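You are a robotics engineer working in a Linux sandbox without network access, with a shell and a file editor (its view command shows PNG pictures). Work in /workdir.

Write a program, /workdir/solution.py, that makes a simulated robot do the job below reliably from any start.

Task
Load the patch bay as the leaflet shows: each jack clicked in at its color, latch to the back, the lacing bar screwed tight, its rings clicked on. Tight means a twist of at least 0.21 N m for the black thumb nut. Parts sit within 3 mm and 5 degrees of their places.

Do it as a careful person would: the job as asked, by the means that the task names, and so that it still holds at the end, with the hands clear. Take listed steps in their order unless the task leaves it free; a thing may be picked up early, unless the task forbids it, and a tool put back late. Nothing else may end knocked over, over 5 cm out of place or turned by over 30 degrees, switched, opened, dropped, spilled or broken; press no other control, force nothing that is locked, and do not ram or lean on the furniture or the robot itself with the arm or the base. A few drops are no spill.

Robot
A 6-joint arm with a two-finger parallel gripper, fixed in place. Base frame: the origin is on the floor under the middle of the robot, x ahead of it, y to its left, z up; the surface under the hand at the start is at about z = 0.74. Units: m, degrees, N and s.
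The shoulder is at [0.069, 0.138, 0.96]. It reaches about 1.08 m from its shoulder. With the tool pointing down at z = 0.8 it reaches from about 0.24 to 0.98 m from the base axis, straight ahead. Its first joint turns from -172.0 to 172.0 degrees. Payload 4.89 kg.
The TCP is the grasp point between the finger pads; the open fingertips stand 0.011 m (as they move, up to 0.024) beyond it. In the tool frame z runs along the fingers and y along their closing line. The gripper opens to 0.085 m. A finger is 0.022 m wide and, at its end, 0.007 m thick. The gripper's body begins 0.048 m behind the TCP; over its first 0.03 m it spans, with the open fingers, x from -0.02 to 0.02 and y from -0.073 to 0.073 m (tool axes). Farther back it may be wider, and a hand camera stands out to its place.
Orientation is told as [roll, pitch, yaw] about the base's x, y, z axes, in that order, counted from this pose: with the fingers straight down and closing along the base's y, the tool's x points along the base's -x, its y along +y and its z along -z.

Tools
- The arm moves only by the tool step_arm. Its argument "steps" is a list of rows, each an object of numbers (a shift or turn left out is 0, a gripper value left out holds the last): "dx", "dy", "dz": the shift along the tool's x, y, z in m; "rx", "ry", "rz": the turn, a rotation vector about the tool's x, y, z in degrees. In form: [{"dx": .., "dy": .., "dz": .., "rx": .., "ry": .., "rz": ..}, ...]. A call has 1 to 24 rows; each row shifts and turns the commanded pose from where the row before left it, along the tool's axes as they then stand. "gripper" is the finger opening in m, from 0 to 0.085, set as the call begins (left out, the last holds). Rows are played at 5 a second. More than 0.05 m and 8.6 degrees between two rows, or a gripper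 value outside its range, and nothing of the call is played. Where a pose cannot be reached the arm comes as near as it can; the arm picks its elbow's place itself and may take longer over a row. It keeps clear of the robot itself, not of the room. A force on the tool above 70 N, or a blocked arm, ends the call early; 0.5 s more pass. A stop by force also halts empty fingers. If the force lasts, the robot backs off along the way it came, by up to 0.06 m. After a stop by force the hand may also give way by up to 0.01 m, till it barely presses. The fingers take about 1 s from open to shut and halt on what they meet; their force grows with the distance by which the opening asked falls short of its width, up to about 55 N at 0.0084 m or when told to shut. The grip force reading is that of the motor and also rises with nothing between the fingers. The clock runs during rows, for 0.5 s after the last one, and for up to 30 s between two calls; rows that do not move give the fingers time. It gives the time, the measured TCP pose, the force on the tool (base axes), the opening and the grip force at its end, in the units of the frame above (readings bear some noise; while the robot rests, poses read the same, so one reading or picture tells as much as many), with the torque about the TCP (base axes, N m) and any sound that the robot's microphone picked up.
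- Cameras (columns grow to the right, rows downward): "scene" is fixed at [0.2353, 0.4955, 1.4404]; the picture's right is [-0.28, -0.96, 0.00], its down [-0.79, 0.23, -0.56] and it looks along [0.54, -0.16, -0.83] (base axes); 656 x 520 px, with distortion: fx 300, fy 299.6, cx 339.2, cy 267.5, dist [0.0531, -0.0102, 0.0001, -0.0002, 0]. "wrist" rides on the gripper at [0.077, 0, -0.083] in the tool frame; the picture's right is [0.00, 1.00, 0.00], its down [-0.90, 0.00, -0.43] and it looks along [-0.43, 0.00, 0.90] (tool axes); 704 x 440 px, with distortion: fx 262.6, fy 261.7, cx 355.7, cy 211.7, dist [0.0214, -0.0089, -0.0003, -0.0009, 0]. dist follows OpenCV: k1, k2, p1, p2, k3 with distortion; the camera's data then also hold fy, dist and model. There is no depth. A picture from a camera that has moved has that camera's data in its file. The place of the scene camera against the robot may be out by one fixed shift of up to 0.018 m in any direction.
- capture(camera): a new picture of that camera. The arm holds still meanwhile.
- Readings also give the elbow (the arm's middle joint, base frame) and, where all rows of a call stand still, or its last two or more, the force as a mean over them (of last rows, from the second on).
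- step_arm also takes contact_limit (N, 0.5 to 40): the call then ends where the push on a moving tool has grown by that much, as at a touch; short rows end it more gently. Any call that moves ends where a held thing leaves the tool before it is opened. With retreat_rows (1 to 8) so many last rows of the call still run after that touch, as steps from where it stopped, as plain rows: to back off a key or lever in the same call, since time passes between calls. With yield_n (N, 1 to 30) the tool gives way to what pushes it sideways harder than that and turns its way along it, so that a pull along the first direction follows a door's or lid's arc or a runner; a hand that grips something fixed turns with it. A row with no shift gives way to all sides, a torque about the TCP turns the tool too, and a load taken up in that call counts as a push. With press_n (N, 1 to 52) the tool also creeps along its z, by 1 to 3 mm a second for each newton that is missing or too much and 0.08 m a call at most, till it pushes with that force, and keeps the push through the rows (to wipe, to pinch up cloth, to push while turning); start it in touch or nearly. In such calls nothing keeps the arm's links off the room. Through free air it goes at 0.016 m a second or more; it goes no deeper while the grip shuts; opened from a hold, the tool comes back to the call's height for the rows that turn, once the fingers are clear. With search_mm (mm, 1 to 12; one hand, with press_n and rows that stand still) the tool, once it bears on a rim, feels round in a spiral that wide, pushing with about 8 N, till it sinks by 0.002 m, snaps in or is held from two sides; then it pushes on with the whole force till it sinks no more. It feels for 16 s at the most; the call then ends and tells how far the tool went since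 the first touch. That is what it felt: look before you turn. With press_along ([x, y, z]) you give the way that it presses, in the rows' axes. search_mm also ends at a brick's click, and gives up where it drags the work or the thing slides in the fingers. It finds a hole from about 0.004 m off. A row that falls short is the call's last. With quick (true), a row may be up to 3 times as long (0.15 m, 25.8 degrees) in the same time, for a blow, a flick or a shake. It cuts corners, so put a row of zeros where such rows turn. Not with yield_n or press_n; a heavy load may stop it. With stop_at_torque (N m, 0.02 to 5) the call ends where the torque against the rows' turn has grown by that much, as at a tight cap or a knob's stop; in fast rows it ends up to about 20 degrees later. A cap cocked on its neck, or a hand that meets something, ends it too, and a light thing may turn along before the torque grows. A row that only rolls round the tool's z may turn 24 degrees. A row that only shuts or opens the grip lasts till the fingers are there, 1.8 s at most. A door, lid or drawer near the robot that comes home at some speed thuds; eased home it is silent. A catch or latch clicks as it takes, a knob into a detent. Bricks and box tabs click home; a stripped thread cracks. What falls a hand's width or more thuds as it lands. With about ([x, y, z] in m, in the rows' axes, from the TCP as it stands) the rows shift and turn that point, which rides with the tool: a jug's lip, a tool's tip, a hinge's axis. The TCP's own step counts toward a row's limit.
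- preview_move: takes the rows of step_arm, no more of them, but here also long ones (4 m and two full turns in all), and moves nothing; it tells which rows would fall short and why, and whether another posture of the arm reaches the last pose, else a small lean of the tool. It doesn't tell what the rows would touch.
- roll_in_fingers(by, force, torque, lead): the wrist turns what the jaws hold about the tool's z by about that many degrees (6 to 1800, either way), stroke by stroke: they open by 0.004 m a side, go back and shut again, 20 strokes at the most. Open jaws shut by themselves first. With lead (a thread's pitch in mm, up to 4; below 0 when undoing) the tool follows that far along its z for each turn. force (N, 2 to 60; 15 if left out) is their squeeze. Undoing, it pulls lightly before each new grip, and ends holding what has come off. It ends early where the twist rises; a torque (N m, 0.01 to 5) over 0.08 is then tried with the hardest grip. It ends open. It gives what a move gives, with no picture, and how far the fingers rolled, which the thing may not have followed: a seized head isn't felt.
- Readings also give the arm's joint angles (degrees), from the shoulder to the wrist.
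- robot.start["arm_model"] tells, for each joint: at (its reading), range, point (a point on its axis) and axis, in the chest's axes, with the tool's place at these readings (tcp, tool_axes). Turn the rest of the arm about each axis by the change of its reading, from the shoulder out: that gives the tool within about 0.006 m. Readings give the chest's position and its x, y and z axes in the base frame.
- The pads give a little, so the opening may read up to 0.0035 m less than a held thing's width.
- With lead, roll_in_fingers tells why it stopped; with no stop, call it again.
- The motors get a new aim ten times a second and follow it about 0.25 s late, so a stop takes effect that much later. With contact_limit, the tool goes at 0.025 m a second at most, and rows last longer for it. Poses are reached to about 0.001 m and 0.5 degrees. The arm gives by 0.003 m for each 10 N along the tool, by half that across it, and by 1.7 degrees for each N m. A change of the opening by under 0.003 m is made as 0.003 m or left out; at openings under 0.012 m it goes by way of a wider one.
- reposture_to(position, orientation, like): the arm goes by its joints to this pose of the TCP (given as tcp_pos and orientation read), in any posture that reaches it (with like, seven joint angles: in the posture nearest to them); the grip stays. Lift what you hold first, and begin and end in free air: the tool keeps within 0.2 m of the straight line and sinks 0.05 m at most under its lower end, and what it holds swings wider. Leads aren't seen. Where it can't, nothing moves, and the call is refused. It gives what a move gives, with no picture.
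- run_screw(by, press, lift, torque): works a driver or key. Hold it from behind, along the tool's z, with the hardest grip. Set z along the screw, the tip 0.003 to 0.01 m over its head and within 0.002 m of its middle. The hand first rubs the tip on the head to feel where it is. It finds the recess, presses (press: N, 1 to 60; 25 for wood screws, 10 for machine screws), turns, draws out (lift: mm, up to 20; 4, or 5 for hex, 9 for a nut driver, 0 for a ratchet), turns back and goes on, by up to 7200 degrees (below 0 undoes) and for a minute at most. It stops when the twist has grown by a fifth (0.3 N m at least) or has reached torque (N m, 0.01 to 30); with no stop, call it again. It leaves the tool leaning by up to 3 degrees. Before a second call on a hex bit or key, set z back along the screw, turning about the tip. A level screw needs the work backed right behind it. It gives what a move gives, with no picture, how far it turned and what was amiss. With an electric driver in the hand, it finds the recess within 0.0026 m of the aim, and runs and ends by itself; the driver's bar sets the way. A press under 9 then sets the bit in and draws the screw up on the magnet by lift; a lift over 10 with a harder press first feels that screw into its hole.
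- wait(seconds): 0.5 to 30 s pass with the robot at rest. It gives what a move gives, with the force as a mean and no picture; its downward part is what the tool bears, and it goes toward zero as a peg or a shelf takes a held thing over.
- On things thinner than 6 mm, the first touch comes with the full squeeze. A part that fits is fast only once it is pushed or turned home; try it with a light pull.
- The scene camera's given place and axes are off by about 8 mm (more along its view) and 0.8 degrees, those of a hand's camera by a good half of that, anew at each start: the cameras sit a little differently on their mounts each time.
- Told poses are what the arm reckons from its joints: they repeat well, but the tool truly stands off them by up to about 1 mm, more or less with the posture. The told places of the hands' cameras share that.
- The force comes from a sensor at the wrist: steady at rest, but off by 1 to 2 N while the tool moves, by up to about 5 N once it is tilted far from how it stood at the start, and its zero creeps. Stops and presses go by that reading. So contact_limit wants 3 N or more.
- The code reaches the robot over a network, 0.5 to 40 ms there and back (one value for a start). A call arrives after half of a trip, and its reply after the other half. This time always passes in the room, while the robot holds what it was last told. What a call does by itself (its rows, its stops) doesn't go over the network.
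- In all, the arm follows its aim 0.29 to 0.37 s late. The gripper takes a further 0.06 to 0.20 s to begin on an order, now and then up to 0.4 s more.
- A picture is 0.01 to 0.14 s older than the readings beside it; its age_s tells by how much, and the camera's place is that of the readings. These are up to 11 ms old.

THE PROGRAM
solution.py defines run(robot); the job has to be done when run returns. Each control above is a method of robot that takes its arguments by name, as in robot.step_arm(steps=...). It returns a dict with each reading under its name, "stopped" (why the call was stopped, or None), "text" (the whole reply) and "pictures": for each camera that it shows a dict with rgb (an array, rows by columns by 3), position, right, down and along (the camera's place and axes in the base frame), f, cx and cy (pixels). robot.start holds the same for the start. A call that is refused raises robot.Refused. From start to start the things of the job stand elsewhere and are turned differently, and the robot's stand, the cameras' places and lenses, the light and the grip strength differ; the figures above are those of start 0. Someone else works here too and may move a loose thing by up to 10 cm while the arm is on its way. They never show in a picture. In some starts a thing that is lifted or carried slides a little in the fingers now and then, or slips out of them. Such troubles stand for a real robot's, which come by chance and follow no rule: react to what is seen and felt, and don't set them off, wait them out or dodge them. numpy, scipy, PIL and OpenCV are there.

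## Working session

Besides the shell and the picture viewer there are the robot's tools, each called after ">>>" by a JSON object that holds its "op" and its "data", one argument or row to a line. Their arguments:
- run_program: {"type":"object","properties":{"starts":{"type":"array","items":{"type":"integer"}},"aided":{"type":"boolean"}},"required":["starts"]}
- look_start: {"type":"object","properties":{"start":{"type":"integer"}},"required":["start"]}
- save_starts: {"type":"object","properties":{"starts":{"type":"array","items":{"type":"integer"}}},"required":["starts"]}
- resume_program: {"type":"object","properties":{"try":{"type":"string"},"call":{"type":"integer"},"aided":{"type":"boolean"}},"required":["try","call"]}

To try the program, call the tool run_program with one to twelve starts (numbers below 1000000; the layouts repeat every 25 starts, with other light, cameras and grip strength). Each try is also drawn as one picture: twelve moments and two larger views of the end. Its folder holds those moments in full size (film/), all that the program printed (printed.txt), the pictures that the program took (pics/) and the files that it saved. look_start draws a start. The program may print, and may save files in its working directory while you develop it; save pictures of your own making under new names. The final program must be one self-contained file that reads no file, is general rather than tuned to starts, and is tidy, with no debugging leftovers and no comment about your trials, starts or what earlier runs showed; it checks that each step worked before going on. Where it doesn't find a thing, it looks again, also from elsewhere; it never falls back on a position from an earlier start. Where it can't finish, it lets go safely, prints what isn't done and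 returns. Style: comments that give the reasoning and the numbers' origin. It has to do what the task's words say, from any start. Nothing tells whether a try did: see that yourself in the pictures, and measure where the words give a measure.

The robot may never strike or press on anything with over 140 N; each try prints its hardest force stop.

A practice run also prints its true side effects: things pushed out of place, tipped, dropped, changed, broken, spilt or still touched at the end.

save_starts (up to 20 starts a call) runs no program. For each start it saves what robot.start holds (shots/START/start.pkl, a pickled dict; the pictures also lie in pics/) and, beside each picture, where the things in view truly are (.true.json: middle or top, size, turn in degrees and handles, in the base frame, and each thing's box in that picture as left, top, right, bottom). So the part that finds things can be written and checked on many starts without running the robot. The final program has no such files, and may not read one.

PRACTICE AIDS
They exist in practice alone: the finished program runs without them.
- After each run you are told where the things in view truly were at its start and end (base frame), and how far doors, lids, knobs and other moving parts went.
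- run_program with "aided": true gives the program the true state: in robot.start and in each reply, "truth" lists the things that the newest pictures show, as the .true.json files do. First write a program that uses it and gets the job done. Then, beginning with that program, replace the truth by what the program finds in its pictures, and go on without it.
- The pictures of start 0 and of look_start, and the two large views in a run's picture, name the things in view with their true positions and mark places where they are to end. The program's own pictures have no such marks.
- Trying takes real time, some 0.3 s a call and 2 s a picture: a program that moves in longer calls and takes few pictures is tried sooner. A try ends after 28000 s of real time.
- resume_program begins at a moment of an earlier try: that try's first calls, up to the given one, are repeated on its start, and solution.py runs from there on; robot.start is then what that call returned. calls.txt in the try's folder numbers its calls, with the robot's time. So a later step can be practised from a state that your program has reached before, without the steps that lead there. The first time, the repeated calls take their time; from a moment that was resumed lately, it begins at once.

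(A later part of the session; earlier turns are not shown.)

```bash
cd /workdir && cat src/p5_bench.py
```

```text
# ------------------------------------------------------------------------- what is on the table

# The colour that gives a part away, and the kinds that it may then be. Pale and dark come last,
# as the coloured parts have pale and dark spots of their own. A nut's top can shine palely.
CLUES = [("blue", ["blue"]), ("red", ["red"]), ("green", ["green"]), ("orange", ["ring"]),
         ("pale", ["cream", "spacer", "nut"]), ("yellow", ["yellow"]), ("dark", ["nut"])]
GOOD_MATCH = 0.6    # true parts overlap their outlines by 0.7 to 0.95
BAR_SCORE = 1.6     # of 2 for a band that is all pale with all wood round it


def patches(view, mask, height):
    """The middles of those patches in a mask that could be parts; it takes them out of the mask."""
    while mask.any():
        depth = cv2.distanceTransform(np.uint8(grown(mask, 1)), cv2.DIST_L2, 3) * mask
        if depth.max() < 3:     # only slivers are left
            return
        centre, pixels = np.array(cv2.minMaxLoc(depth)[3]), np.argwhere(mask)[:, ::-1]
        grain = view.pixel_size(view.on_plane(centre, height))
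        for _ in range(3):      # drift to the middle of what lies within a part's size
            near = pixels[np.linalg.norm(pixels - centre, axis=1) < max(27 / grain, 8)]
            centre = near.mean(0)
        mask[near[:, 1], near[:, 0]] = False
        sight = view.camera.origin - view.on_plane(centre, height)
        # From more than 52 degrees off plumb, a standing and a lying part look alike.
        if len(near) * grain ** 2 > 90 and math.hypot(*sight[:2]) < 1.3 * sight[2]:
            yield centre


class Bench:
    """What is known of the table and of the things on it."""

    def __init__(self, panel, views, colours=()):
        self.panel, self.floor, self.colours = panel, panel.origin[2], colours
        self.loose, self.fitted = [], []
        self.mirages = []       # places at the edge where a table leg has passed for a part
        self.phantoms = []      # places on the panel where the fingers have shut on nothing
        self.edge = table_edge(views, panel)
        score, leaflet = max((spot_leaflet(view, panel) for view in views), key=lambda f: f[0])
        if score < 2.1:     # of 3 for a sheet that is all white
            raise Trouble("the leaflet does not show")
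        # A wall stands along that edge of the table which lies behind the panel.
        angle = cv2.minAreaRect(self.edge)[2]
        axes = turn(UP, panel.yaw + (angle - panel.yaw + 45) % 90 - 45)
        wall = Frame(axes, axes[:, 1] * (self.edge[:, 0] @ axes[:2, 1]).max() + self.floor * UP)
        self.leaflet = leaflet @ LEAFLET[0], LEAFLET[1]
        self.fixtures = [(panel, corners) for corners in (BOARD, PLATE, *STUD_BOXES)] + [
            self.leaflet, (wall, box(1500, (0, 500), (0, 1500)))]

    def inside(self, place):
        """How far inside the table's edge a place lies."""
        return cv2.pointPolygonTest(self.edge, (float(place[0]), float(place[1])), True)

    def lacking(self, name):
        """How many parts of a kind are neither fitted nor on the list; below 0 if too many are."""
        return KINDS[name][2] - sum(part.name == name for part in self.loose + self.fitted)

    def gaps(self, points, without=None):
        """Each point's distance from the nearest thing, all taken as boxes; below 0 inside one."""
        solids = self.fixtures + [p.solid for p in self.loose + self.fitted if p is not without]
        return np.min([distances(solid, points) for solid in solids], axis=0)

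    def off_board(self, points):
        return distances((self.panel, BOARD), points).min()

    def usable(self, view):
        """The pixels in which small parts on the table can be told from everything else."""
        grain = view.pixel_size(view.on_plane((view.size[0] / 2, view.rows / 2), self.floor))
        # What is grey and wider than any part is the floor or the wall.
        wide = cv2.morphologyEx(np.uint8(view.shares["pale"] + view.shares["dark"] > 0.5),
                                cv2.MORPH_OPEN, np.ones((int(42 / grain) | 1,) * 2))
        solids = [(self.panel, STRIP)] + self.fixtures[1:-1] + [p.solid for p in self.fitted] + [
            part.solid for part in self.loose if part.astray or part.name == "bar"]
        return view.clear & ~view.covered([f @ c for f, c in solids]) & (grown(wide, 2) == 0)

    def notice(self, view):
        """Updates the small parts on the table from a view, and gives those that it shows well."""
        usable, seen = self.usable(view), []
        known = [p for p in self.loose if p.name != "bar" and not p.astray and view.shows(p.middle)]
        areas = {part: view.covered([part.points]) for part in known}
        for part in known:
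            others = sum((areas[p] & ~areas[part] for p in known if p is not part), 0) > 0
            outline = Outline(view, part.name, part.middle, usable & np.logical_not(others))
            gain = part.coarseness / view.coarseness(part.middle)
            if outline.bare(part.frame):
                self.loose.remove(part)
            elif gain < 0.8:        # an earlier view has shown it better
                usable &= ~areas[part]
            elif (gain < 1.3 or part.placed) and view.shows(part.points):
                frame = outline.refine(part.frame)
                if part.placed:     # a hidden latch may have given a wrong idea of how it lies
                    fresh = outline.search(part.middle, self.floor)
                    frame = fresh if outline.cost(fresh) < 0.8 * outline.cost(frame) else frame
                if outline.match(frame) > GOOD_MATCH + (-0.1 if part.placed else 0.12):
                    part.frame, part.coarseness = frame, view.coarseness(part.middle)
                    usable &= ~view.covered([part.points])
                    seen.append(part)
        for colour, names in CLUES:
            names = [n for n in names if sum(p.name == n for p in self.fitted) < KINDS[n][2]]
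            left = (view.shares[colour] > 0.5) & usable
            for pixel in patches(view, left, self.floor + 10) if names else ():
                if part := self.identify(view, names, view.on_plane(pixel, self.floor + 10), usable):
                    usable &= ~view.covered([part.points])
                    left &= usable
                    rivals = [p for p in self.loose if p.name != "bar" and not p.astray and (
                        level_distance(p.middle, part.middle) < 16
                        or distances(p.solid, part.middle) < 4)]
                    if all(part.coarseness < 1.25 * p.coarseness for p in rivals):
                        self.loose = [p for p in self.loose if p not in rivals] + [part]
                        seen.append(part)
        return seen

    def identify(self, view, names, place, usable):
        """The part of one of these kinds that best fits the picture near a place, if any does."""
        coarseness, best, least = view.coarseness(place), None, GOOD_MATCH
        if self.inside(place) < -15 or coarseness > 1 and any(
                level_distance(place, mirage) < 30 for mirage in self.mirages):
            return None
        for name in names:
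            outline = Outline(view, name, place, usable)
            part = Part(name, outline.search(place, self.floor), coarseness)
            # Things beyond the edge have the floor on most sides; the hull is 10 mm too small.
            on_table = self.inside(part.middle) > -7 or outline.surrounded(part.frame) > 0.45
            if on_table and outline.match(part.frame) > least and view.shows(part.points) \
                    and self.off_board(part.points) > -1 - 2 * coarseness:
                best, least = part, outline.match(part.frame)
        return best

    def unexplained(self, view, name):
        """The pixels in which no known thing has the colour of this kind of part."""
        colour = KINDS[name][1]
        solids = [p.points for p in self.loose + self.fitted if KINDS[p.name][1] == colour]
        solids += [self.panel @ (CELL + x * X)
                   for x, cell in zip(CELLS, self.colours) if KINDS[cell][1] == colour]
        solids += [self.panel @ PLATE] * (colour == "dark") + [self.leaflet[0] @ self.leaflet[1]]
        return view.clear & ~view.covered(solids)

    def strays(self, view, name):
        """The pixels at which a part of this kind may be lying on or next to the panel."""
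        left = view.shares[KINDS[name][1].replace("pale", "white")] > 0.5
        # Screw heads and studs are under 9 mm wide, and parts at least 15.
        size = 10 / view.pixel_size(view.on_plane((view.size[0] / 2, view.rows / 2), self.floor + 30))
        left = cv2.morphologyEx(np.uint8(left & self.unexplained(view, name)), cv2.MORPH_OPEN,
                                cv2.getStructuringElement(cv2.MORPH_ELLIPSE, (round(size),) * 2))
        return [pixel for pixel in patches(view, left > 0, self.floor + PLATE_TOP)
                if self.off_board(view.on_plane(pixel, self.floor + 12)) < 40]

    def locate(self, name, views):
        """A part on or next to the panel, from two views, which tell how high it lies."""
        heights = self.floor + np.arange(5, 125, 2)
        for pixels in itertools.product(*(self.strays(view, name) for view in views)):
            ends = np.array([[v.on_plane(p, z) for v, p in zip(views, pixels)] for z in heights])
            apart = np.linalg.norm(ends[:, 0] - ends[:, 1], axis=1)
            if apart.min() > 9:     # the two rays do not meet
                continue
            place = ends[apart.argmin()].mean(0)
            outlines = [Outline(view, name, place, self.unexplained(view, name)) for view in views]
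            frames = [one.refine(one.search(place, place[2] - 10), np.eye(3), np.eye(3), [other])
                      for one, other in (outlines, outlines[::-1])]
            frame = min(frames, key=lambda frame: sum(o.cost(frame) for o in outlines))
            note("locate", place.round(), [round(o.match(frame), 2) for o in outlines], (self.panel.inverse() @ (frame @ KINDS[name][0].middle)).round(1), frame.axes[:, 2].round(2))
            part = Part(name, frame, astray=True)
            if min(outline.match(frame) for outline in outlines) > GOOD_MATCH - 0.1 \
                    and sum(level_distance(part.middle, p) < 15 for p in self.phantoms) < 2:
                return part
        return None

    def notice_bar(self, views):
        """Sets the bar's rough place from the view that shows it best."""
        self.loose = [part for part in self.loose if part.name != "bar"]
        fits = []
        for view in views:
            plane = Frame(origin=view.on_plane((view.size[0] / 2, view.rows / 2), self.floor))
            _, frame = spot_bar(view, plane, 260, range(0, 180, 3))
            fits.append(spot_bar(view, frame, 20, np.arange(-2, 2.1, 0.5)))
        score, frame = max(fits, key=lambda fit: fit[0])
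        if score > BAR_SCORE:
            self.loose.append(Part("bar", frame))


# ------------------------------------------------------------------------------------ planning

APPROACH = 45       # the last stretch to a grasp is felt; from there the tips clear the tallest part
NEEDS = (3, 1, -2)  # room that a grasp is to have, if it can; the last uses up the hand's margin
CRUISE = 52         # hand and load cross the table this high, over any part that has been moved


@dataclass(eq=False)
class Grasp:
    purpose: str        # "fit" the part, "stand" it up, or just "shift" it to a better place
    pose: np.ndarray
    width: float
    held: Part          # the part in the tool's frame
    tilt: float         # the hand's pitch when it lets go
    bank: float = 0     # and its roll
    drawback: float = 0
    opening: int = 0
    end: np.ndarray = None      # the pose in which it lets go

    @property
    def way(self):
        return [backed(self.pose, distance) for distance in (0, 8, 16, 30, APPROACH)]


class Planner:
    """Finds grasps, free spots and routes that keep clear of what is on the bench."""

    def __init__(self, arm, bench):
        self.arm, self.bench = arm, bench
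        self.failed = []        # poses of grasps that did not work; others are tried before them

    def room(self, poses, opening, load=None, without=None, height=1):
        """The least gap that arm, hand and load keep; -inf if out of reach or below that height."""
        hand = hand_model(round(opening))
        cargo = load.frame @ load.shape.lattice if load else np.zeros((0, 3))
        centres, radii = [], []
        for pose in poses:
            links, tool = self.arm.links(pose), tool_frame(pose)
            if links is None:
                return -math.inf
            centres += [tool @ hand[:, :3], links[:, :3], tool @ cargo]
            radii += [hand[:, 3], links[:, 3], np.full(len(cargo), -2)]     # a load may touch down
        centres, radii = np.vstack(centres), np.concatenate(radii)
        if (centres[:, 2] - radii).min() < self.bench.floor + height:
            return -math.inf
        return (self.bench.gaps(centres, without) - np.maximum(radii, 0)).min()

    def route(self, goal, load):
        """Poses from the hand's to a goal: straight if it is near, else up, across and down."""
        start, opening = self.arm.pose, self.arm.opening
        need = min(12, self.room([start], opening, load) - 1, self.room([goal], opening, load) - 1)
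        if np.linalg.norm((goal - start)[:3]) < 80 and np.linalg.norm((goal - start)[3:]) < 25 \
                and self.room(between([start, goal], 8, 3), opening, load) > max(need, 1):
            return [goal]
        for level in self.bench.floor + np.arange(60, 400, 20):
            for slack in (0, 60, 150):
                # Nothing overhangs, so straight up is safe; the arm may have to draw in, though.
                ends = [self.raised(pose, level, slack) for pose in (start, goal)]
                across = self.arm.swing(*ends)
                climbs = [between([pose, end], 15, 5) for pose, end in zip((start, goal), ends)
                          if level_distance(pose, end) > 1]
                if self.room(between([across[0], *across], 20, 6), opening, load, height=CRUISE) > 14 \
                        and all(self.room(climb, opening, load) > max(need, 3) for climb in climbs):
                    # The arm follows late and would cut the corners, so it dwells in them.
                    up, down = (3 * int(np.abs(end - pose).max() > 1) for pose, end in zip((start, goal), ends))
                    return across[:1] * up + across[1:-1] + across[-1:] * down + [goal]
        raise Trouble("there is no free way for the hand")

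    def raised(self, pose, level, slack):
        """The pose lifted to a level, and moved towards the middle of the arm's reach as needed."""
        radius, azimuth = self.arm.radius(pose), self.arm.azimuth(pose)
        for step in range(slack, slack + 200, 10):
            lifted = self.arm.around(radius + np.clip(600 - radius, -step, step), azimuth,
                                     max(pose[2], level), *pose[3:])
            if not self.arm.lean(lifted) and self.arm.links(lifted) is not None:
                break
        return lifted

    def viewpoint(self, point, distance, yaw, pitch):
        """The pose from which a point shows in the middle of the rows above the fingertips."""
        sight = self.arm.camera + distance * turn(Y, -13) @ UP
        return self.arm.unwound(pose_at(point - tool_axes(yaw, pitch) @ sight, yaw, pitch))

    def grasps(self, part, purpose, thorough=False):
        """The grasps that serve a purpose, whether or not there is room for them."""
        shape, axes, lying = part.shape, part.frame.axes, part.uprightness == 0
        if purpose != "shift" and (part.astray or (purpose == "fit") != (part.uprightness == 1)):
            return
        across = bearing(np.cross(axes[:, 2], UP) if lying else axes[:, 1])
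        # Where room is short, a part is shifted askew or by one end; if astray, also by its top.
        anyhow = purpose == "shift" and (thorough or part.astray)
        step = 15 if anyhow or not (shape.period or lying) else 90 if purpose == "shift" else 180
        pitches = {"fit": (0,), "stand": (45, -45, 37, -37, 53, -53, 32, 58),
                   "shift": (0, 15, -15, 30, -30, 45, -45, 23, 37)}[purpose]
        slides = (0, 0.22, -0.22) if anyhow else (0,)
        pitches, lifts = (pitches[:5], (0, 6, 12)) if part.astray else (pitches, (0,))
        for yaw, pitch, slide, lift in itertools.product(np.arange(0, 360, step) + across + 90,
                                                         pitches, slides, lifts):
            line, tilt = heading(yaw + 90), pitch
            if purpose == "stand":      # a quarter turn about the closing line brings its top up
                tilt -= math.degrees(math.atan2(axes[:, 2] @ heading(yaw), axes[2, 2])) if lying \
                    else math.copysign(90, pitch)
            length, width, height = np.ptp(part.points @ turn(UP, yaw), axis=0)
            # The fingertips' middle: its lower corner keeps 2 mm off the table, and a tilted
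            # hand holds 3 mm short so that the other corner clears the table after the turn.
            rise = lift + max(2 + PAD_HALF * abs(math.sin(math.radians(pitch))),
                              shape.tip * (part.uprightness == 1))
            if abs(tilt) > 60 or width > 50 or lift and rise > height - 6:
                continue
            tips = part.frame @ np.r_[shape.middle[:2], shape.waist]
            tips += line * ((part.middle - tips) @ line)
            tips += (3 * np.sign(pitch) + slide * length) * heading(yaw)
            tips[2] = part.points[:, 2].min() + rise
            pose = self.arm.unwound(backed(pose_at(tips, yaw, pitch), fingertip(width)))
            held = Part(part.name, tool_frame(pose).inverse() @ part.frame, astray=part.astray)
            # In mm of room: 5 degrees of tilt cost 1, as does a camera that hangs low.
            drawback = abs(abs(pitch) - 45 * (purpose == "stand")) / 5 + (pitch < 0) \
                + 12 * abs(slide) + lift / 3 + width / 3 * anyhow
            yield Grasp(purpose, pose, width, held, tilt, drawback=drawback)

    def rolling_grasps(self, bar):
        """Grasps for a bar that lies on its side. Rolled by over 36 degrees, it falls on its foot."""
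        # It is held by its top 5 mm, so that its lower edge comes down before the lower finger does.
        place = bar.middle + (BAR.high[1] - 5 + fingertip(BAR.high[2])) * UP
        for yaw in bearing(bar.frame.axes[:, 0]) + np.array([0, 180]):
            pose = self.arm.unwound(pose_at(place, yaw))
            held = Part(bar.name, tool_frame(pose).inverse() @ bar.frame)
            bank = 45 * round(bar.frame.axes[:, 2] @ heading(yaw + 90))
            yield Grasp("stand", pose, BAR.high[2], held, 0, bank)

    def open_grasps(self, part, purpose, need):
        """Those grasps that have room, each with the widest opening that has; the best first."""
        found = []
        rolled = part.name == "bar" and part.astray
        for grasp in self.rolling_grasps(part) if rolled else self.grasps(part, purpose, need < 3):
            if self.arm.lean(shifted(grasp.pose, 10 * UP)):
                continue
            for play in (6, 3.5, 2):
                grasp.opening = round(grasp.width + 2 * play)
                room = self.room(grasp.way, grasp.opening, without=part)
                if room >= need:
                    repeats = sum(np.abs(grasp.pose - pose).max() < 6 for pose in self.failed)
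                    grasp.drawback += 10 * repeats - min(room, 6) - play \
                        + abs(grasp.pose[3] - self.arm.pose[3]) / 60
                    found.append(grasp)
                if room >= need or room < need - 8:
                    break
        return sorted(found, key=lambda grasp: grasp.drawback)

    def fitting(self, held, goal, yaw):
        """The pose that brings a held part to its goal with room, nearest to a yaw; or None."""
        if held.frame.axes[2, 2] > -0.9:        # it is not upright in a hand that points down
            return None
        poses, opening = [], np.ptp(held.points[:, 1]) + 7
        for angle in range(0, 360, held.shape.period or 30):
            tool = goal @ Frame(turn(UP, angle)) @ held.frame.inverse()
            pose = self.arm.unwound(pose_at(tool.origin, tool.yaw))
            if self.room([shifted(pose, d * UP) for d in (0, 15, 30, 60)], opening) > 1:
                poses.append(pose)
        return min(poses, key=lambda pose: abs(pose[3] - yaw), default=None)

    def free_spot(self, grasp, goal, part=None):
        """A pose in which to let go on the table, so that the part can be taken further from there."""
        bench, held = self.bench, grasp.held
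        spots = bench.panel @ np.array([(x, y, 10) for x in range(-700, 701, 20) for y in range(-400, 301, 20)])
        gaps = bench.gaps(spots, without=part)
        costs = [(level_distance(spot, grasp.pose) + 0.5 * level_distance(spot, goal.origin) - 4 * min(gap, 65), spot)
                 for spot, gap in zip(spots, gaps)
                 if gap > 40 and 420 < self.arm.radius(spot) < 820 and bench.inside(spot) > 60
                 and (grasp.purpose == "stand" or level_distance(spot, grasp.pose) > 60)]
        for _, spot in sorted(costs, key=lambda cost: cost[0])[:300:3]:
            yaws = self.arm.azimuth(spot) - 10 + np.arange(-150, 151, 30)
            for yaw in sorted(yaws, key=lambda yaw: abs(yaw - grasp.pose[3])):
                axes = tool_axes(yaw, grasp.tilt, grasp.bank)
                laid = Part(held.name, resting(held.shape, axes @ held.frame.axes, spot, bench.floor))
                # A rolled hand's lower finger opens down on to the table; it feels the last 5 mm.
                place = laid.frame.origin - axes @ held.frame.origin + 5 * bool(grasp.bank) * UP
                pose = pose_at(place, yaw, grasp.tilt, grasp.bank)
                if self.room([pose, shifted(pose, 40 * UP)], grasp.width + 12, held, part) > 12 \
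                        and self.room([backed(pose, APPROACH)], grasp.width + 12, None, part) > 12 \
                        and min(map(bench.inside, laid.frame @ held.shape.corners)) > 10 \
                        and self.leads_on(laid, part):
                    return pose
        return None

    def leads_on(self, laid, part):
        """Whether a part that is laid down like this can be stood up or fitted next."""
        purpose = "fit" if laid.uprightness == 1 else "stand"
        return any(self.room(grasp.way, grasp.width + 12, without=part) > 8
                   for grasp in self.grasps(laid, purpose) if grasp.pose[4] in (0, 45))

    def plan(self, part, goal, need, purposes=("fit", "stand", "shift")):
        """The grasp that gets a part furthest towards its goal, with the pose that it ends in."""
        for purpose in purposes:
            for grasp in self.open_grasps(part, purpose, need)[:4]:
                grasp.end = self.fitting(grasp.held, goal, grasp.pose[3]) if grasp.purpose == "fit" \
                    else self.free_spot(grasp, goal, part)
                if grasp.end is not None:
                    return grasp
        return None
```

```bash
cd /workdir && cat src/p6_job.py
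```

```text
# ------------------------------------------------------------------------------------- the job

TABLE = 740     # the table's height as the task gives it; the calibration then measures it
HIGH = 1095     # TCP height for looking round; the leaflets reach up to about 1000
STROKE = 300    # what the last joint can turn in one go, with 25 degrees to spare at each end
HOLDING = 5     # shut fingers read 0, and no part is thinner than a ring's loop
LEAD = 1.0      # the studs are M6
THREAD = 6.1    # how far a nut still has to go once its first turn has caught


class Job:
    def __init__(self, robot):
        self.robot, self.arm = robot, Arm(robot)
        self.mount, self.wood = Frame(), None
        self.bench = self.planner = None
        self.held = None        # the part in the hand, in the tool's frame
        self.missed = None      # the part that was lost or not found, where it was last known
        self.attempt = 0        # of the present step; each looks from somewhere else

    # Getting to know the place

    def picture(self):
        picture = self.robot.capture(camera="wrist")["pictures"]["wrist"]
        view = View(picture, self.arm.measured, self.arm.width, self.mount)
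        if self.wood is None:
            self.wood = wood_colour([view])
        view.sort_colours(self.wood)
        return view

    def look_from_above(self, radius, azimuth, pitch):
        arm, azimuth = self.arm, azimuth + 12 * (self.attempt % 2)
        pose = arm.around(radius, azimuth, HIGH, azimuth, pitch)
        if self.planner:
            self.travel(pose)
        else:
            above = at_height(arm.pose, HIGH)
            arm.move(above, *arm.swing(above, pose)[1:], settle=2)
        return self.picture()

    def find_panel(self):
        """Looks to both sides of where the hand starts, ever further out."""
        middle = self.arm.azimuth(self.arm.pose)
        for radius, step in itertools.product((560, 680), (0, 1, -1, 2, -2, 3, -3)):
            view = self.look_from_above(radius, middle + 24 * step, -8)
            view.sort_colours(wood_colour([view]))
            if panel := spot_panel(view, TABLE):
                return panel
        raise Trouble("the panel does not show anywhere")

    def survey(self, panel):
        """Two rings of views that cover all the table within reach."""
        middle, steps = self.arm.azimuth(panel.origin), np.arange(-48, 49, 24)
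        if self.arm.azimuth(self.arm.pose) > middle:
            steps = -steps
        for radius, pitch, order in ((500, 0, steps), (730, -18, steps[::-1])):
            for step in order:
                yield self.look_from_above(radius, middle + step, pitch)

    def study_strip(self, panel):
        """Views of the strip. Turning shows the camera's sideways offset, tilting its height."""
        views = []
        for x, yaw, pitch, distance in (
                (0, 0, 5, 200), (0, 0, 25, 200), (0, 0, -20, 230), (-150, 0, 5, 200),
                (-80, -90, 0, 250), (60, -80, 20, 250), (150, 0, 5, 200), (80, 90, 0, 250),
                (-60, 80, 20, 250), (0, 40, 0, 260)):
            pose = self.planner.viewpoint(panel @ (x, 0, STRIP_TOP), distance + 15 * self.attempt,
                                          panel.yaw + 90 + yaw, pitch)
            if self.planner.room([pose], self.arm.opening, height=CRUISE) > 20:
                self.travel(pose)
                views.append(self.picture())
        return views

    def get_bearings(self):
        """Finds panel, table and leaflet, calibrates the camera, and lists the loose parts."""
        panel = self.find_panel()
        views = list(self.survey(panel))
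        self.wood = wood_colour(views)
        for view in views:
            view.sort_colours(self.wood)
        self.planner = Planner(self.arm, Bench(panel, views))
        close = self.study_strip(panel)
        for _ in range(2):      # the second round starts from the true height and mount
            self.mount, panel = calibrate(close, spot_panel(close[0], panel.origin[2]) or panel)
        colours = strip_colours(close[0], panel)
        if not colours:
            raise Trouble("the colour strip cannot be read")
        for view in views:
            view.set_mount(self.mount)
        self.bench = self.planner.bench = Bench(panel, views, colours)
        self.bench.notice_bar(views)
        for view in views + close:
            self.bench.notice(view)

    # Looking for parts

    def look_at(self, point, distance, yaws=None):
        """A view of a place, with as little turning and tilting of the hand as will do; or None."""
        arm, yaw = self.arm, self.arm.pose[3] + 70 * (self.attempt > 1)
        yaws = yaw + np.arange(0, 360, 30) if yaws is None else yaws
        for pitch, extra in ((5, 0), (5, 40), (-12, 20), (-12, 70), (-25, 60), (-32, 140)):
            poses = [self.planner.viewpoint(point, distance + extra, way, pitch) for way in yaws]
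            for pose in sorted(poses, key=lambda pose: abs(wrap(pose[3] - yaw))):
                if self.planner.room([pose], arm.opening, self.held, height=CRUISE) > 15:
                    self.travel(pose)
                    return self.picture()
        return None

    def search_panel(self, name, near):
        """Looks for a part that has fallen on or against the panel."""
        bench, panel = self.bench, self.bench.panel
        yaws = panel.yaw + np.array([90, -90])
        places = [panel @ (x, PORT_Y, PLATE_TOP) for x in (-150, 0, 150)]
        for place in sorted(places, key=lambda place: level_distance(place, near)):
            view = self.look_at(place, 200, yaws)
            for pixel in bench.strays(view, name)[:2] if view else ():
                spot = view.on_plane(pixel, place[2])
                pair = [self.look_at(spot + x * panel.axes[:, 0], 160, yaws) for x in (-45, 45)]
                if all(pair) and (part := bench.locate(name, pair)):
                    bench.loose.append(part)
                    return

    def search(self, name, near=None):
        """Looks ever more thoroughly for the parts of a kind that are not on the list."""
        bench = self.bench

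        def take_in(view):
            if view:
                bench.notice_bar([view]) if name == "bar" else bench.notice(view)

        def stages():
            # A shove carries a part 100 mm, and one that is dropped bounces about as far.
            if near is not None:
                yield take_in(self.look_at(near, 330))
                if bench.off_board(near) < 100 and name != "bar":
                    yield self.search_panel(name, near)
            for part in list(bench.loose):      # from afar, one kind can pass for another
                if bench.lacking(part.name) < 0 and part in bench.loose:
                    part.coarseness = math.inf
                    yield take_in(self.look_at(part.middle, 170))
            for view in self.survey(bench.panel):
                yield take_in(view)
            if name != "bar":
                yield self.search_panel(name, bench.panel.origin)
            for y, x in itertools.product((-140, 130, -10), range(-600, 601, 200)):
                place = bench.panel @ (x, y, 0)
                if bench.inside(place) > 0 and self.arm.radius(place) < 1100:
                    yield take_in(self.look_at(place, 280))

        for _ in stages():
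            if bench.lacking(name) <= 0:
                break
        note("sought", name, bench.lacking(name))

    def examine(self, part, grasp):
        """Looks closely at a part before it is taken. Gives it as it then shows, or None."""
        def found(view):
            return view and next((p for p in self.bench.notice(view)
                                  if level_distance(p.middle, place) < 16), None)

        place, seen, pose = part.middle, None, backed(grasp.pose, 70)
        if part.astray:     # it has only just been located
            return part
        if part.name == "bar":
            seen = self.examine_bar(part)
        else:
            # From just behind the grasp it shows between the fingers, unless the camera hangs low.
            opening = round(grasp.width + 12)
            if grasp.pose[4] > -10 and self.attempt < 2 and self.planner.room([pose], opening) > 8:
                self.open(opening)
                self.travel(pose)
                seen = found(self.picture())
            seen = seen or found(self.look_at(place, 150))
        if not seen:
            self.bench.loose = [p for p in self.bench.loose if p is not part]
            self.bench.mirages += [place] * (self.bench.inside(place) < 10)
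            self.missed = part
        return seen

    def examine_bar(self, bar):
        """Sets the bar's frame from its two holes, since they have to meet the studs."""
        sides = []
        for distance, yaws in ((210, (90, -90)), (280, (90, -90)), (230, (90,)), (230, (-90,))):
            if not (view := self.look_at(bar.middle, distance, bar.frame.yaw + np.array(yaws))):
                continue
            score, rough = spot_bar(view, bar.frame, 120, range(-15, 16))
            holes, pips = bar_dots(view, rough, STUDS, 3.7), bar_dots(view, rough, PIPS, 2.5)
            note("bar", round(score, 2), len(holes), len(pips), round(pip_side(view, rough), 2))
            if len(holes) == 2 and abs(level_distance(*holes) - np.ptp(STUDS)) < 3 and len(pips) > 1:
                bar.frame = Frame(turn(UP, bearing(holes[1] - holes[0])),
                                  np.mean(holes, axis=0) - BAR.high[2] * UP)
                return bar
            if score > BAR_SCORE:
                bar.frame = rough
                sides.append(pip_side(view, rough))
        if len(sides) < 2:
            return None
        # With no holes and pips on top, a fall has left it on its side.
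        axes = bar.frame.axes @ turn(X, -math.copysign(90, sum(sides)))
        bar.frame, bar.astray = resting(BAR, axes, bar.middle, self.bench.floor), True
        return bar

    def check_grip(self):
        """Fits the held jack in a picture, which tells which end is up and where its latch is."""
        view, held = self.picture(), self.held
        outline = Outline(view, held.name, view.tool @ held.middle, view.clear, doubt=1)
        # The latch holds the jack's body 3 mm off one pad, and that gap shows plainly.
        ways = [held.frame, *(held.frame.turned(axis, 180, held.middle) for axis in (UP, X, Y))]
        costs = [outline.cost(outline.refine(view.tool @ way, view.tool.axes.T[:1], ()))
                 for way in ways]
        note("grip", held.name, np.round(costs))
        held.frame = ways[np.argmin(np.multiply(costs, (1, 1.1, 1.3, 1.3)))]    # the first is likeliest

    # Moving and handling

    def travel(self, pose):
        self.arm.move(*self.planner.route(pose, self.held), settle=2)

    def open(self, opening):
        if abs(self.arm.width - opening) > 2.5:     # the gripper makes no smaller changes
            self.arm.grip(opening)

    def over(self, pose):
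        """How high the hand stands over a pose."""
        return self.arm.measured.origin[2] - pose[2]

    def pick(self, part, grasp):
        arm = self.arm
        self.open(grasp.opening)
        self.travel(backed(grasp.pose, APPROACH))
        blocked = arm.feel(grasp.pose, 8)
        # The pads centre the part and square it; the other ways it stays where it lay.
        lag = (arm.measured.inverse() @ grasp.pose[:3]) * (1, 0, 1)
        width = 0 if blocked else arm.grip(0)
        note("pick", part.name, grasp.purpose, grasp.pose.round(1), grasp.opening, "width", round(width, 1), lag.round(1))
        self.bench.loose.remove(part)
        # The pads give a little, and the nut's flutes differ by 2 mm.
        true = abs(width - grasp.width) < 2.5 and not part.astray
        if true or HOLDING < width < grasp.opening - 1 and grasp.purpose != "fit":
            self.held = Part(part.name, grasp.held.frame.moved(lag), placed=true, astray=part.astray)
            if part.astray:
                self.planner.failed.append(grasp.pose)      # till it has come free
                self.work_free()
                self.planner.failed.pop()
            return
        self.open(grasp.opening)
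        arm.move(backed(arm.pose, APPROACH), step=15)
        self.planner.failed.append(grasp.pose)
        if part.astray:
            self.missed = part
            self.bench.phantoms += [part.middle] * (not blocked and width < HOLDING)
        else:
            self.bench.loose.append(Part(part.name, part.frame))    # to be looked at afresh
        raise Trouble("the fingers met something on their way" if blocked else
                      f"the grip is {width:.1f} mm wide, not {grasp.width:.1f}")

    def work_free(self):
        """Lifts the held part gently till it is over the studs, and lets go if it is caught."""
        arm, held = self.arm, self.held
        rise = self.bench.floor + STUD_TIP - (arm.measured @ held.points)[:, 2].min()
        if rise > 0 and arm.feel(self.planner.raised(arm.pose, arm.pose[2] + rise, 0), 15):
            self.missed = Part(held.name, arm.measured @ held.frame)
            self.let_go(3.5)
            raise Trouble("the part is caught on something")

    def let_go(self, play):
        """Opens by so much to each side, and draws back along the fingers."""
        self.arm.grip(self.arm.width + 2 * play)
        self.held = None
        self.arm.move(backed(self.arm.pose, APPROACH), step=15, settle=0)

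    def put(self, pose):
        """Sets the held part down on the table, feeling for anything that has been moved there."""
        held = self.held
        self.travel(shifted(pose, 30 * UP))
        self.arm.move(shifted(pose, -12 * UP), step=5, contact_limit=4)
        gap, frame = self.over(pose), self.arm.measured @ held.frame
        note("put", pose.round(1), round(gap, 1))
        if gap > 14 + 8 * held.astray:      # the lowest part is 15 mm high
            raise Trouble("something is in the way of putting a part down")
        # A part that has slid in the fingers touches early, and may have turned as well. One that
        # was astray will settle in a way of its own.
        axes = turn(UP, frame.yaw) @ held.shape.rests[0] if held.astray else frame.axes
        frame = resting(held.shape, axes, frame @ held.shape.middle, self.bench.floor)
        self.bench.loose.append(Part(held.name, frame, placed=held.placed and abs(gap) < 2.5))
        self.let_go(6)

    def put_back(self):
        """Looks at the table, and sets the held part down on a free spot."""
        arm, bench = self.arm, self.bench
        self.travel(at_height(arm.pose, max(arm.pose[2], bench.floor + 170)))
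        view = self.picture()
        view.clear &= ~view.covered([view.tool @ self.held.points], margin=25)
        bench.notice(view)
        grasp = Grasp("shift", arm.pose, arm.width, self.held, arm.pose[4])
        pose = self.planner.free_spot(grasp, bench.panel)
        if pose is None:
            raise Trouble("there is no free spot to put a part down")
        self.put(pose)

    def choose(self, name, goal):
        """The part to take next for a kind, and its grasp: one of that kind, or one in the way."""
        bench, plan = self.bench, self.planner.plan
        if missed := self.missed:
            # A table leg that has passed for such a part from afar must not end the search.
            bench.loose = [p for p in bench.loose if p.name != missed.name or p.coarseness < 1
                           or bench.inside(p.middle) > 10]
            if bench.lacking(missed.name) > 0:
                self.search(missed.name, np.r_[missed.middle[:2], bench.floor])
            self.missed = None
        if not any(part.name == name for part in bench.loose):
            self.search(name)
        # What has fallen on the panel comes first, and what may be a table leg comes last.
        parts = sorted((part for part in bench.loose if part.name == name or part.astray),
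                       key=lambda part: (not part.astray, bench.inside(part.middle) < 10,
                                         level_distance(part.middle, self.arm.pose)))
        if not parts:
            raise Missing("no such part shows anywhere")
        for need, part in itertools.product(NEEDS, parts[:1] if parts[0].astray else parts):
            if grasp := plan(part, goal, need):
                return part, grasp
        near = sorted(bench.loose, key=lambda part: level_distance(part.middle, parts[0].middle))
        for part in near[1:4]:
            if level_distance(part.middle, parts[0].middle) < 120 \
                    and (grasp := plan(part, goal, 1, ("shift",))):
                return part, grasp
        bench.loose.remove(parts[0])
        self.missed = parts[0]
        raise Trouble("there is no room to take the part")

    def fetch(self, name, goal):
        """Gets a part into the grip that it is fitted in, and gives the pose that fits it."""
        plan = self.planner.plan
        for _ in range(8):
            part, grasp = self.choose(name, goal)
            purposes = ("fit", "stand", "shift") if part.name == name else ("shift",)
            part = self.examine(part, grasp)
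            if part is None or part.name != grasp.held.name:
                continue
            grasp = next(filter(None, (plan(part, goal, need, purposes) for need in NEEDS)), None)
            if grasp is None:
                continue
            self.pick(part, grasp)
            if grasp.purpose != "fit":
                self.put(grasp.end)
                continue
            self.arm.move(shifted(self.arm.pose, 40 * UP), step=20)
            if name in JACK_ORDER:
                self.check_grip()
            if (pose := self.planner.fitting(self.held, goal, grasp.pose[3])) is not None:
                return pose
            self.put_back()
        raise Trouble("the part could not be brought into the right grip")

    # Fitting

    def lower(self, pose, entry):
        """Feels down from above where the part would first touch; gives the height that is left."""
        self.travel(shifted(pose, (entry + 15) * UP))      # it may have slid down in the fingers
        hover(self)
        self.arm.feel(shifted(pose, -3 * UP), 4)
        note("touch", round(self.over(pose), 1), (self.bench.panel.inverse() @ self.arm.measured.origin).round(1))
        return self.over(pose)

    def holds_fast(self):
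        """Takes off the push, and tries the part with a light pull."""
        self.arm.press(2, rows=5)
        return self.arm.feel(shifted(self.arm.pose, 6 * UP), 4)

    def click_in(self, name, goal, entry):
        """Feels a jack into its port, or a ring on to the bar, and presses it home."""
        arm, pose = self.arm, self.fetch(name, goal)
        for attempt in range(4):
            if attempt == 2 and name in JACK_ORDER:
                # A port is keyed, so the latch may be on the other side after all.
                self.held.frame = self.held.frame.turned(UP, 180, self.held.middle)
                if (pose := self.planner.fitting(self.held, goal, pose[3])) is None:
                    break
            if self.lower(pose, entry) > entry + 4:
                raise Trouble("the part meets something above its place")
            clicked = arm.press(25, search_mm=3)
            note("search", clicked, round(self.over(pose), 1), (self.bench.panel.inverse() @ self.arm.measured.origin).round(1))
            for force in (38, 50):      # push fits need up to 45 N; that is safe once it has entered
                if not clicked and self.over(pose) < entry - 2.5:
                    clicked = arm.press(force, rows=5)
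                    note("press", force, clicked, round(self.over(pose), 1))
            arm.press(2, rows=5)
            if self.over(pose) < entry - 3 if clicked else self.over(pose) < 2 and self.holds_fast():
                return self.let_go(3.5)
            arm.move(at_height(arm.pose, pose[2] + entry + 8), step=5)
        raise Trouble("the part did not click in")

    def slide_on(self, name, goal, entry):
        """Lowers a spacer or the bar over the studs, down to its seat."""
        arm, pose = self.arm, self.fetch(name, goal)
        gap = self.lower(pose, entry)
        for _ in range(3):
            if gap > 3:
                arm.press(10, search_mm=2.5)
                arm.press(2, rows=4)
                arm.feel(at_height(arm.pose, pose[2] - 3), 4)
                gap = self.over(pose)
                note("slide", round(gap, 1), (self.bench.panel.inverse() @ self.arm.measured.origin).round(1))
        if gap > 3:
            raise Trouble("the part does not go down over the stud")
        self.let_go(4)

    def screw_on(self, name, goal, entry):
        """Starts a nut on its stud, runs it down in long strokes and tightens it."""
        arm, pose = self.arm, self.fetch(name, goal)
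        first = pose_at(pose, arm.azimuth(pose) - 10 + STROKE / 2)
        self.lower(first, entry)
        arm.press(8, search_mm=2)
        # It is turned under a light push, and not let go, until the thread has caught.
        arm.roll(STROKE, press_n=6)
        note("caught", round(self.over(pose), 1))
        if not self.holds_fast():
            raise Trouble("the nut's thread did not catch")
        self.held, height = None, THREAD
        for _ in range(12):     # it needs 7 or 8 strokes
            arm.grip(37)
            arm.roll(arm.pose[3] - first[3])
            arm.move(shifted(first, max(height, 0) * UP))
            if abs(arm.grip(0) - 27) > 3:
                raise Missing("the nut is no longer on its stud")
            jammed = arm.roll(STROKE, LEAD, stop_at_torque=0.1)
            height -= LEAD * (first[3] - arm.pose[3]) / 360
            note("stroke", jammed, round(height, 1), round(self.over(pose), 1), arm.reply["force"], arm.reply["torque"])
            if jammed and height < 2.5 and self.tighten():
                return arm.move(backed(arm.pose, APPROACH), step=15)
        raise Missing("the nut does not come tight on the bar")

    def tighten(self):
        """Twists the nut to 0.32 N m, which is 0.21 and the 0.1 by which a reading may be off."""
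        arm = self.arm
        arm.grip(37)
        arm.roll(arm.pose[3] - arm.azimuth(arm.pose))
        arm.reply = self.robot.roll_in_fingers(by=90, force=30, torque=0.32, lead=LEAD)
        arm.aim, arm.opening = arm.measured, round(arm.width)
        arm.adopt()
        note("tighten", arm.reply["stopped"], arm.reply.get("fingers rolled"), arm.width)
        return "rose to the torque" in (arm.reply["stopped"] or "")

    # The steps

    def recover(self):
        """Gets clear after a trouble; a part that is still in the hand goes back on the table."""
        arm = self.arm
        arm.adopt()
        if self.held and arm.grip(0) > HOLDING:
            self.work_free()
            return self.put_back()
        if self.held:
            self.held, self.missed = None, Part(self.held.name, arm.measured @ self.held.frame)
        if self.bench and arm.pose[2] < self.bench.floor + 150:
            arm.move(backed(arm.pose, APPROACH), step=15, contact_limit=15)
        self.open(max(arm.width, 35))

    def persist(self, title, action, *arguments):
        """Tries a step till it has worked."""
        for self.attempt in range(8):
            try:
                if self.attempt:
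                    self.recover()
                return action(*arguments)
            except (Trouble, self.robot.Refused) as trouble:
                print(f"{title}: {trouble}; trying again")
        raise Missing("it failed eight times")

    def steps(self):
        """The leaflet's steps in order: title, method, kind, place, and how far it has to go in."""
        for name in JACK_ORDER:
            for port, x in enumerate(CELLS):
                if self.bench.colours[port] == name:
                    yield (f"{name} jack in port {port + 1}", self.click_in, name,
                           (x, PORT_Y, JACK_SEAT), PORT_RIM - JACK_SEAT)
        for name, method, seat, top, xs in (
                ("spacer", self.slide_on, PLATE_TOP, STUD_TIP, STUDS),
                ("bar", self.slide_on, BAR_SEAT, STUD_TIP, (0,)),
                ("nut", self.screw_on, BAR_TOP, STUD_TIP, STUDS),
                ("ring", self.click_in, RING_SEAT, BAR_TOP, PIPS)):
            for number, x in enumerate(xs, 1):
                yield f"{name} {number} of {len(xs)}", method, name, (x, STUD_Y, seat), top - seat

    def install(self, title, method, name, place, entry):
        goal = self.bench.panel @ Frame(origin=place)
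        self.persist(title, method, name, goal, entry)
        self.bench.fitted.append(Part(name, goal))

    def withdraw(self):
        """Leaves nothing in the hand, and lifts it clear of the work."""
        arm = self.arm
        if self.held:
            self.persist("letting go", self.recover)
        if self.bench:
            self.open(max(arm.width, 35))
            self.travel(self.planner.raised(pose_at(arm.pose, arm.pose[3]), self.bench.floor + 250, 0))


def note(*a):
    pass


def hover(job):
    pass


def run(robot):
    job, left = Job(robot), ["finding the panel", "all of the leaflet's steps"]
    try:
        job.persist(left[0], job.get_bearings)
        steps = list(job.steps())
        left = [step[0] for step in steps]
        for step in steps:
            job.install(*step)
            left.pop(0)
        print("Done: all jacks and rings clicked in, and both nuts are tight.")
    except Missing as reason:
        print(f"Stopped at {left[0]}: {reason}. Not done: {', '.join(left)}.")
    try:
        job.withdraw()
    except (Trouble, Missing, robot.Refused) as reason:
        print(f"The hand could not be drawn clear: {reason}.")
```

```bash
cd /workdir && cat devrun.py off.py show.py t25.py t14.py sub.py lg.py build.sh solution.py; ls runs | tail -40
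```

```text
import pickle, time, numpy as np, traceback, os, json, resource
import main as M
np.set_printoptions(suppress=True,linewidth=200)
CFG=json.load(open('/workdir/cfg.json'))
CFG.update(CFG.get('per',{}).get(os.getcwd().split('start')[-1],{}))
class Rob:
    def __init__(s,r): s.r=r; s.start=r.start; s.Refused=r.Refused; s.n=0; s.last=r.start
    def __getattr__(s,k):
        f=getattr(s.r,k)
        def g(**kw):
            r=f(**kw); s.n+=1; s.last=r
            if k!='capture':
                LOG.write(f"   #{s.n} {k} {len(kw.get('steps',[]))} { {a:b for a,b in kw.items() if a!='steps'} } t={r['time']} {r['tcp_pos']} {r['orientation']} F={r['force']} w={r['width']} {r['stopped'] or ''} {r.get('heard') or ''}\n"); LOG.flush()
            return r
        return g
LOG=open('log.txt','w')
def run(robot):
    r=Rob(robot); t=time.time()
    def note(*a):
        print(f'[{r.n}]',*a,file=LOG); LOG.flush()
    M.note=note
    M.print=lambda *a:(note('!!',*a),CFG.get('quiet') or print(f'[{r.n}]',*[str(x)[:90] for x in a]))
    def picture(job):
        rep=job.robot.capture(camera='wrist'); p=rep['pictures']['wrist']
        pickle.dump((p,job.arm.measured,job.arm.width,job.held,job.bench and job.bench.loose,rep.get('truth'),job.bench and job.bench.fitted),open('V%04d.pkl'%r.n,'wb'))
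        v=M.View(p,job.arm.measured,job.arm.width,job.mount)
        if job.wood is None: job.wood=M.wood_colour([v])
        v.sort_colours(job.wood); return v
    M.Job.picture=picture
    drops={}
    def hover(job):
        d=drops.pop('now',None)
        if d is not None:      # practice only: let the part fall from a chosen place over the panel
            a=job.arm; P=job.bench.panel
            a.move(M.shifted(a.pose,(0,0,d[2]))); a.move(M.shifted(a.pose,P.axes@(d[0],d[1],0))+(0,0,0,d[3],0,0),settle=3)
            note('forced drop',job.held.name,(P.inverse()@a.pose[:3]).round()); a.grip(a.width+10); a.grip(0); raise M.Trouble('forced drop')
    M.hover=hover
    travel0=M.Job.travel
    def travel(job,pose):
        if drops.get('n',0)>0 and job.held and np.linalg.norm(pose[:3]-job.arm.pose[:3])>60 and job.bench.off_board(pose[:3]*(1,1,0)+(0,0,job.bench.floor+6))<0:
            drops['n']-=1; a=job.arm
            way=M.between([a.pose,*job.planner.route(pose,job.held)],10,7)
            far=[np.linalg.norm(p[:3]-pose[:3]) for p in way]; want=rng.uniform(*CFG.get('far',(10,140)))
            i=int(np.argmin([abs(f-want) for f in far])); a.move(*way[:i+1][::-1][::3][::-1],settle=2)
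            note('forced drop',job.held.name,(job.bench.panel.inverse()@a.pose[:3]).round()); a.grip(a.width+10); a.grip(0); raise M.Trouble('forced drop')
        return travel0(job,pose)
    M.Job.travel=travel
    job=M.Job(r)
    try:
        k0=0
        if CFG.get('resume'):
            d=pickle.load(open(CFG['resume'],'rb')); k0=d['k']; r.n=d['n']
            job.mount,job.wood,job.bench=d['s'][:3]; job.arm.__dict__.update(d['arm']); job.planner=M.Planner(job.arm,job.bench)
        else: job.persist('bearings',job.get_bearings)
        b=job.bench
        note('bearings',b.panel.origin.round(1),round(b.panel.yaw,2),job.mount.origin.round(1),''.join(c[0] for c in b.colours),{k:-b.lacking(k) for k in M.KINDS if b.lacking(k)})
        if CFG.get('exp'):
            exec(open('/workdir/'+CFG['exp']).read(),dict(vars(M),job=job,note=note,r=r,CFG=CFG)); return
        rng=np.random.default_rng(int(abs(job.mount.origin[0])*1000)+CFG.get('seed',0))
        for k,step in enumerate(job.steps()):
            if k<k0: continue
            pickle.dump(dict(k=k,n=r.n,s=(job.mount,job.wood,job.bench),arm={a:b for a,b in job.arm.__dict__.items() if a!='robot'}),open('K%02d_%d.pkl'%(k,r.n),'wb'))
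            if k>=CFG.get('stop',99): break
            if str(k) in CFG.get('drop',{}): drops['now']=CFG['drop'][str(k)]
            elif k in CFG.get('random',[]): drops['now']=[rng.uniform(-30,30),rng.uniform(-35,25),rng.uniform(18,30),rng.uniform(-15,15)] if rng.random()<0.75 else [0,0,0,0]
            drops['n']=CFG.get('times',{}).get(str(k),0)
            note('== step',k,step[2],'t',job.arm.reply['time'],'real',round(time.time()-t))
            job.install(*step)
        job.withdraw()
        print('done',r.n,round(time.time()-t),resource.getrusage(resource.RUSAGE_SELF).ru_maxrss//1024,'MB')
    except Exception: print(traceback.format_exc()[-250:]); traceback.print_exc(file=LOG); LOG.flush()
import pickle, numpy as np, cv2, glob, json
import main as M
from main import *
from mont import mont
def he0():
    h=np.load('/workdir/he0.npy'); return Frame(cv2.Rodrigues(h[:3])[0],1000*h[3:])
def tool_of(r): return Frame(Rotation.from_euler("xyz", r["orientation"], degrees=True).as_matrix()@tool_axes(0,0),1000*np.array(r['tcp_pos']))
def oldview(f,mount=None):
    r=pickle.load(open(f,'rb')); q=r.get('prev',r)
    return View(r['pictures']['wrist'],tool_of(q),1000*q['width'],mount or Frame())
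COL={'red':(0,0,255),'orange':(0,140,255),'yellow':(0,255,255),'green':(0,200,0),'blue':(255,60,0),'pale':(255,255,255),'dark':(200,0,200)}
def cls(v):
    im=sum(v.shares[k][...,None]*np.float32(c) for k,c in COL.items()); im=im.clip(0,255); im[~v.clear]*=0.5
    return im.astype('u1')
def bgr(v): return np.ascontiguousarray(v.rgb[...,::-1].clip(0,255).astype('u1'))
def loadV(f,mount=None,wood=None):
    p,t,w=pickle.load(open(f,'rb'))[:3]; v=View(p,t,w,mount or Frame()); v.name=f[-9:-4]
    if wood is not None: v.sort_colours(wood)
    return v
def draw(im,v,part,col=(255,255,255),sc=1,off=(0,0)):
    for pc in part.shape.pieces:
        h=cv2.convexHull(np.int32(((v.project(part.frame@pc)-off+0.5)*sc-0.5)*16)); cv2.polylines(im,[h],True,col,1,cv2.LINE_AA,4)
def truth(s):
    T={}
    for f in glob.glob(f'/workdir/shots/{s}/**/*.true.json',recursive=True):
        for t in json.load(open(f))['things']: T[(t['name'],tuple(t['centre']))]=t
    return list(T.values())
def kind(n): return next((k for k in ('nut','ring','spacer','cream','blue','red','green','yellow','bar') if k in n),None)
def bearings(run,nclose=10):
    V=[loadV(f) for f in sorted(glob.glob(run+'/V*.pkl'))]
    n=next(i for i,v in enumerate(V) if v.tool.origin[2]<1080)
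    views=V[n-10:n]; close=V[n:n+nclose]; wood=wood_colour(views)
    for v in V[:n+nclose]: v.sort_colours(wood)
    panel=spot_panel(V[n-11],740)
    miss=0; mount,panel=calibrate(close,spot_panel(close[0],740) or panel)
    for v in views: v.set_mount(mount)
    b=Bench(panel,views,strip_colours(close[0],panel)); b.notice_bar(views)
    return b,views,close,mount,wood,miss
# show.py run n n n ... : views with what the bench knew at the time (white), held part (magenta)
import sys
from off import *
def state(run):
    d=pickle.load(open(sorted(glob.glob(run+'/K*.pkl'))[0],'rb')); return d['s']
def show(run,ns,out='v/a.png',cols=2,sc=1.0,both=False,crop=None):
    mount,wood,bench=state(run)[:3]; ims=[]
    for n in ns:
        f=run+'/V%04d.pkl'%n; v=loadV(f,mount,wood); d=pickle.load(open(f,'rb')); im=bgr(v)
        for p in d[4] or []:
            if v.shows(p.middle): draw(im,v,p)
        if d[3]: draw(im,v,Part(d[3].name,d[1]@d[3].frame),(255,0,255))
        cv2.putText(im,str(n),(3,14),0,0.5,(0,255,255),1)
        for i in [im]+[cls(v)]*both: ims.append(i if crop is None else i[crop[1]:crop[3],crop[0]:crop[2]])
    cv2.imwrite(out,mont(ims,cols,sc))
if __name__=='__main__':
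    a=[x for x in sys.argv[2:] if x[0]!='-']
    show('runs/'+sys.argv[1],[int(x) for x in a],both='-c' in sys.argv)
from off import *
from show import state
import re,sys
def picks(run,name,first=0):
    L=open('runs/'+run+'/log.txt').read().split('\n'); Vs=sorted(int(f[-8:-4]) for f in glob.glob('runs/'+run+'/V*.pkl')); out=[]
    for l in L:
        w=l.split()
        if len(w)>3 and w[1]=='pick' and w[2]==name:
            n=int(w[0][1:-1]); v=max(x for x in Vs if x<n)
            if n>=first: out.append((run,v,np.array([float(x) for x in l.split('[')[2].split(']')[0].split()]),w[3]+' '+re.search(r'width (\S+)',l)[1]))
    return out
def tiles(items,name,cols=8,model=True,h=32):
    ims=[]
    for run,n,pose,txt in items:
        run='runs/'+run; mount,wood,bench=state(run)[:3]; v=loadV(run+'/V%04d.pkl'%n,mount,wood)
        pl=tool_frame(pose)@(0,0,18); pl[2]=bench.floor+9
        c=np.maximum(np.int32(v.project(pl))-h,0); sc=170/(2*h)
        im=cv2.resize(bgr(v)[c[1]:c[1]+2*h,c[0]:c[0]+2*h],(170,170),interpolation=cv2.INTER_CUBIC); im=(255*(im/255)**0.7).astype('u1')
        if model:
            o=Outline(v,name,pl,v.clear); p=Part(name,o.search(pl,bench.floor)); txt+=f' {p.frame.axes[2,2]:.1f} {o.match(p.frame):.2f}'
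            if model==2: draw(im,v,p,(0,200,0),sc,c)
        cv2.putText(im,f'{run[-2:]}:{n}',(2,12),0,0.4,(255,0,0),1); cv2.putText(im,txt,(2,165),0,0.42,(255,0,0),1); ims.append(im)
    cv2.imwrite('v/a.png',mont(ims,cols,1))
if __name__=='__main__':
    tiles(sum((picks('031_start%d'%s,'nut') for s in (33,38,41)),[]),'nut')
from off import *
class R: pass
def job_from(K):
    d=pickle.load(open(K,'rb')); mount,wood,b=d['s']
    arm=Arm.__new__(Arm); arm.__dict__.update(d['arm'])
    return arm,b,Planner(arm,b),mount,wood
if __name__=='__main__':
  arm,b,pl,mount,wood=job_from(glob.glob('runs/025_start15/K12*')[0])
  print(b.panel.origin,b.panel.yaw,b.leaflet[0].origin,b.leaflet[0].yaw)
  goal=b.panel@Frame(origin=(-168,STUD_Y,PLATE_TOP)); print(goal.origin,arm.radius(goal.origin))
  for p in b.loose: print(p.name,p.middle.round())
  for yaw in range(-180,180,30):
    pose=arm.unwound(np.r_[goal.origin+(20+23.4)*UP,yaw,0])
    print(yaw,[round(pl.room([shifted(pose,d*UP)],22),1) for d in (0,15,30,60)])
def sub(f,*pairs):
    f='/workdir/src/'+f; s=open(f).read()
    for a,b in pairs:
        assert s.count(a)==1,(f,s.count(a),a)
        s=s.replace(a,b)
    open(f,'w').write(s)
def swap(f,a,b,new):
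    f='/workdir/src/'+f; s=open(f).read(); i=s.index(a); j=s.index(b,i) if b else len(s)
    open(f,'w').write(s[:i]+new+s[j:])
# lg.py run [from step] : condensed log
import sys,re,glob
for run in sorted(glob.glob('runs/'+sys.argv[1]+'*')):
    L=[l.strip() for l in open(run+'/log.txt') if not l.startswith('   #')]
    steps=[]; 
    for l in L:
        if '== step' in l or not steps: steps.append([])
        steps[-1].append(l)
    print('##',run[5:],'steps',len(steps)-1,L[-1][:60])
    for s in steps:
        if not any('!!' in l or 'Error' in l or 'Missing' in l for l in s): continue
        out=[]
        for l in s:
            w=l.split()
            if len(w)<2: continue
            if w[1]=='==': out.append(f'{w[0]}STEP {w[3]} {w[4]}')
            elif w[1]=='pick': out.append(f'{w[0]}{w[2][:2]}.{w[3]} '+re.search(r'width (\S+)',l)[1])
            elif w[1]=='!!':
                t=l.split(': ',1)[1].replace('; trying again','')
                if t!='forced drop': out.append('!!'+('DROP' if 'left the tool' in t else t[:44]))
            elif w[1]=='forced': out.append(w[0]+'FD'+re.sub(r'\.|\s+',' ',l[l.rindex('['):]).replace('  ',' '))
            elif w[1]=='locate': out.append(w[0]+'loc'+re.sub(r'\s+',' ',l.split(']',2)[2]))
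            elif w[1]=='sought': out.append(f'{w[0]}S{w[3]}')
            elif w[0].startswith('main.') or 'Error' in w[0]: out.append(l[:80])
        print('  ',' '.join(out)[:int(sys.argv[2]) if len(sys.argv)>2 else 520])
#!/bin/bash
cd /workdir && cat src/p[0-9]*.py > main.py
import sys; sys.path.insert(0,'/workdir')
from devrun import run
023_start4
023_start5
023_start6
023_start9
024_start1
025_start13
025_start14
025_start15
025_start16
025_start17
025_start18
025_start19
026_start0
026_start10
026_start15
026_start17
026_start2
026_start7
026_start9
027_start26
027_start28
027_start29
027_start30
027_start31
027_start36
027_start37
028_start0
028_start3
028_start5
029_start0
029_start3
030_start0
030_start3
031_start32
031_start33
031_start34
031_start35
031_start38
031_start39
031_start41
```

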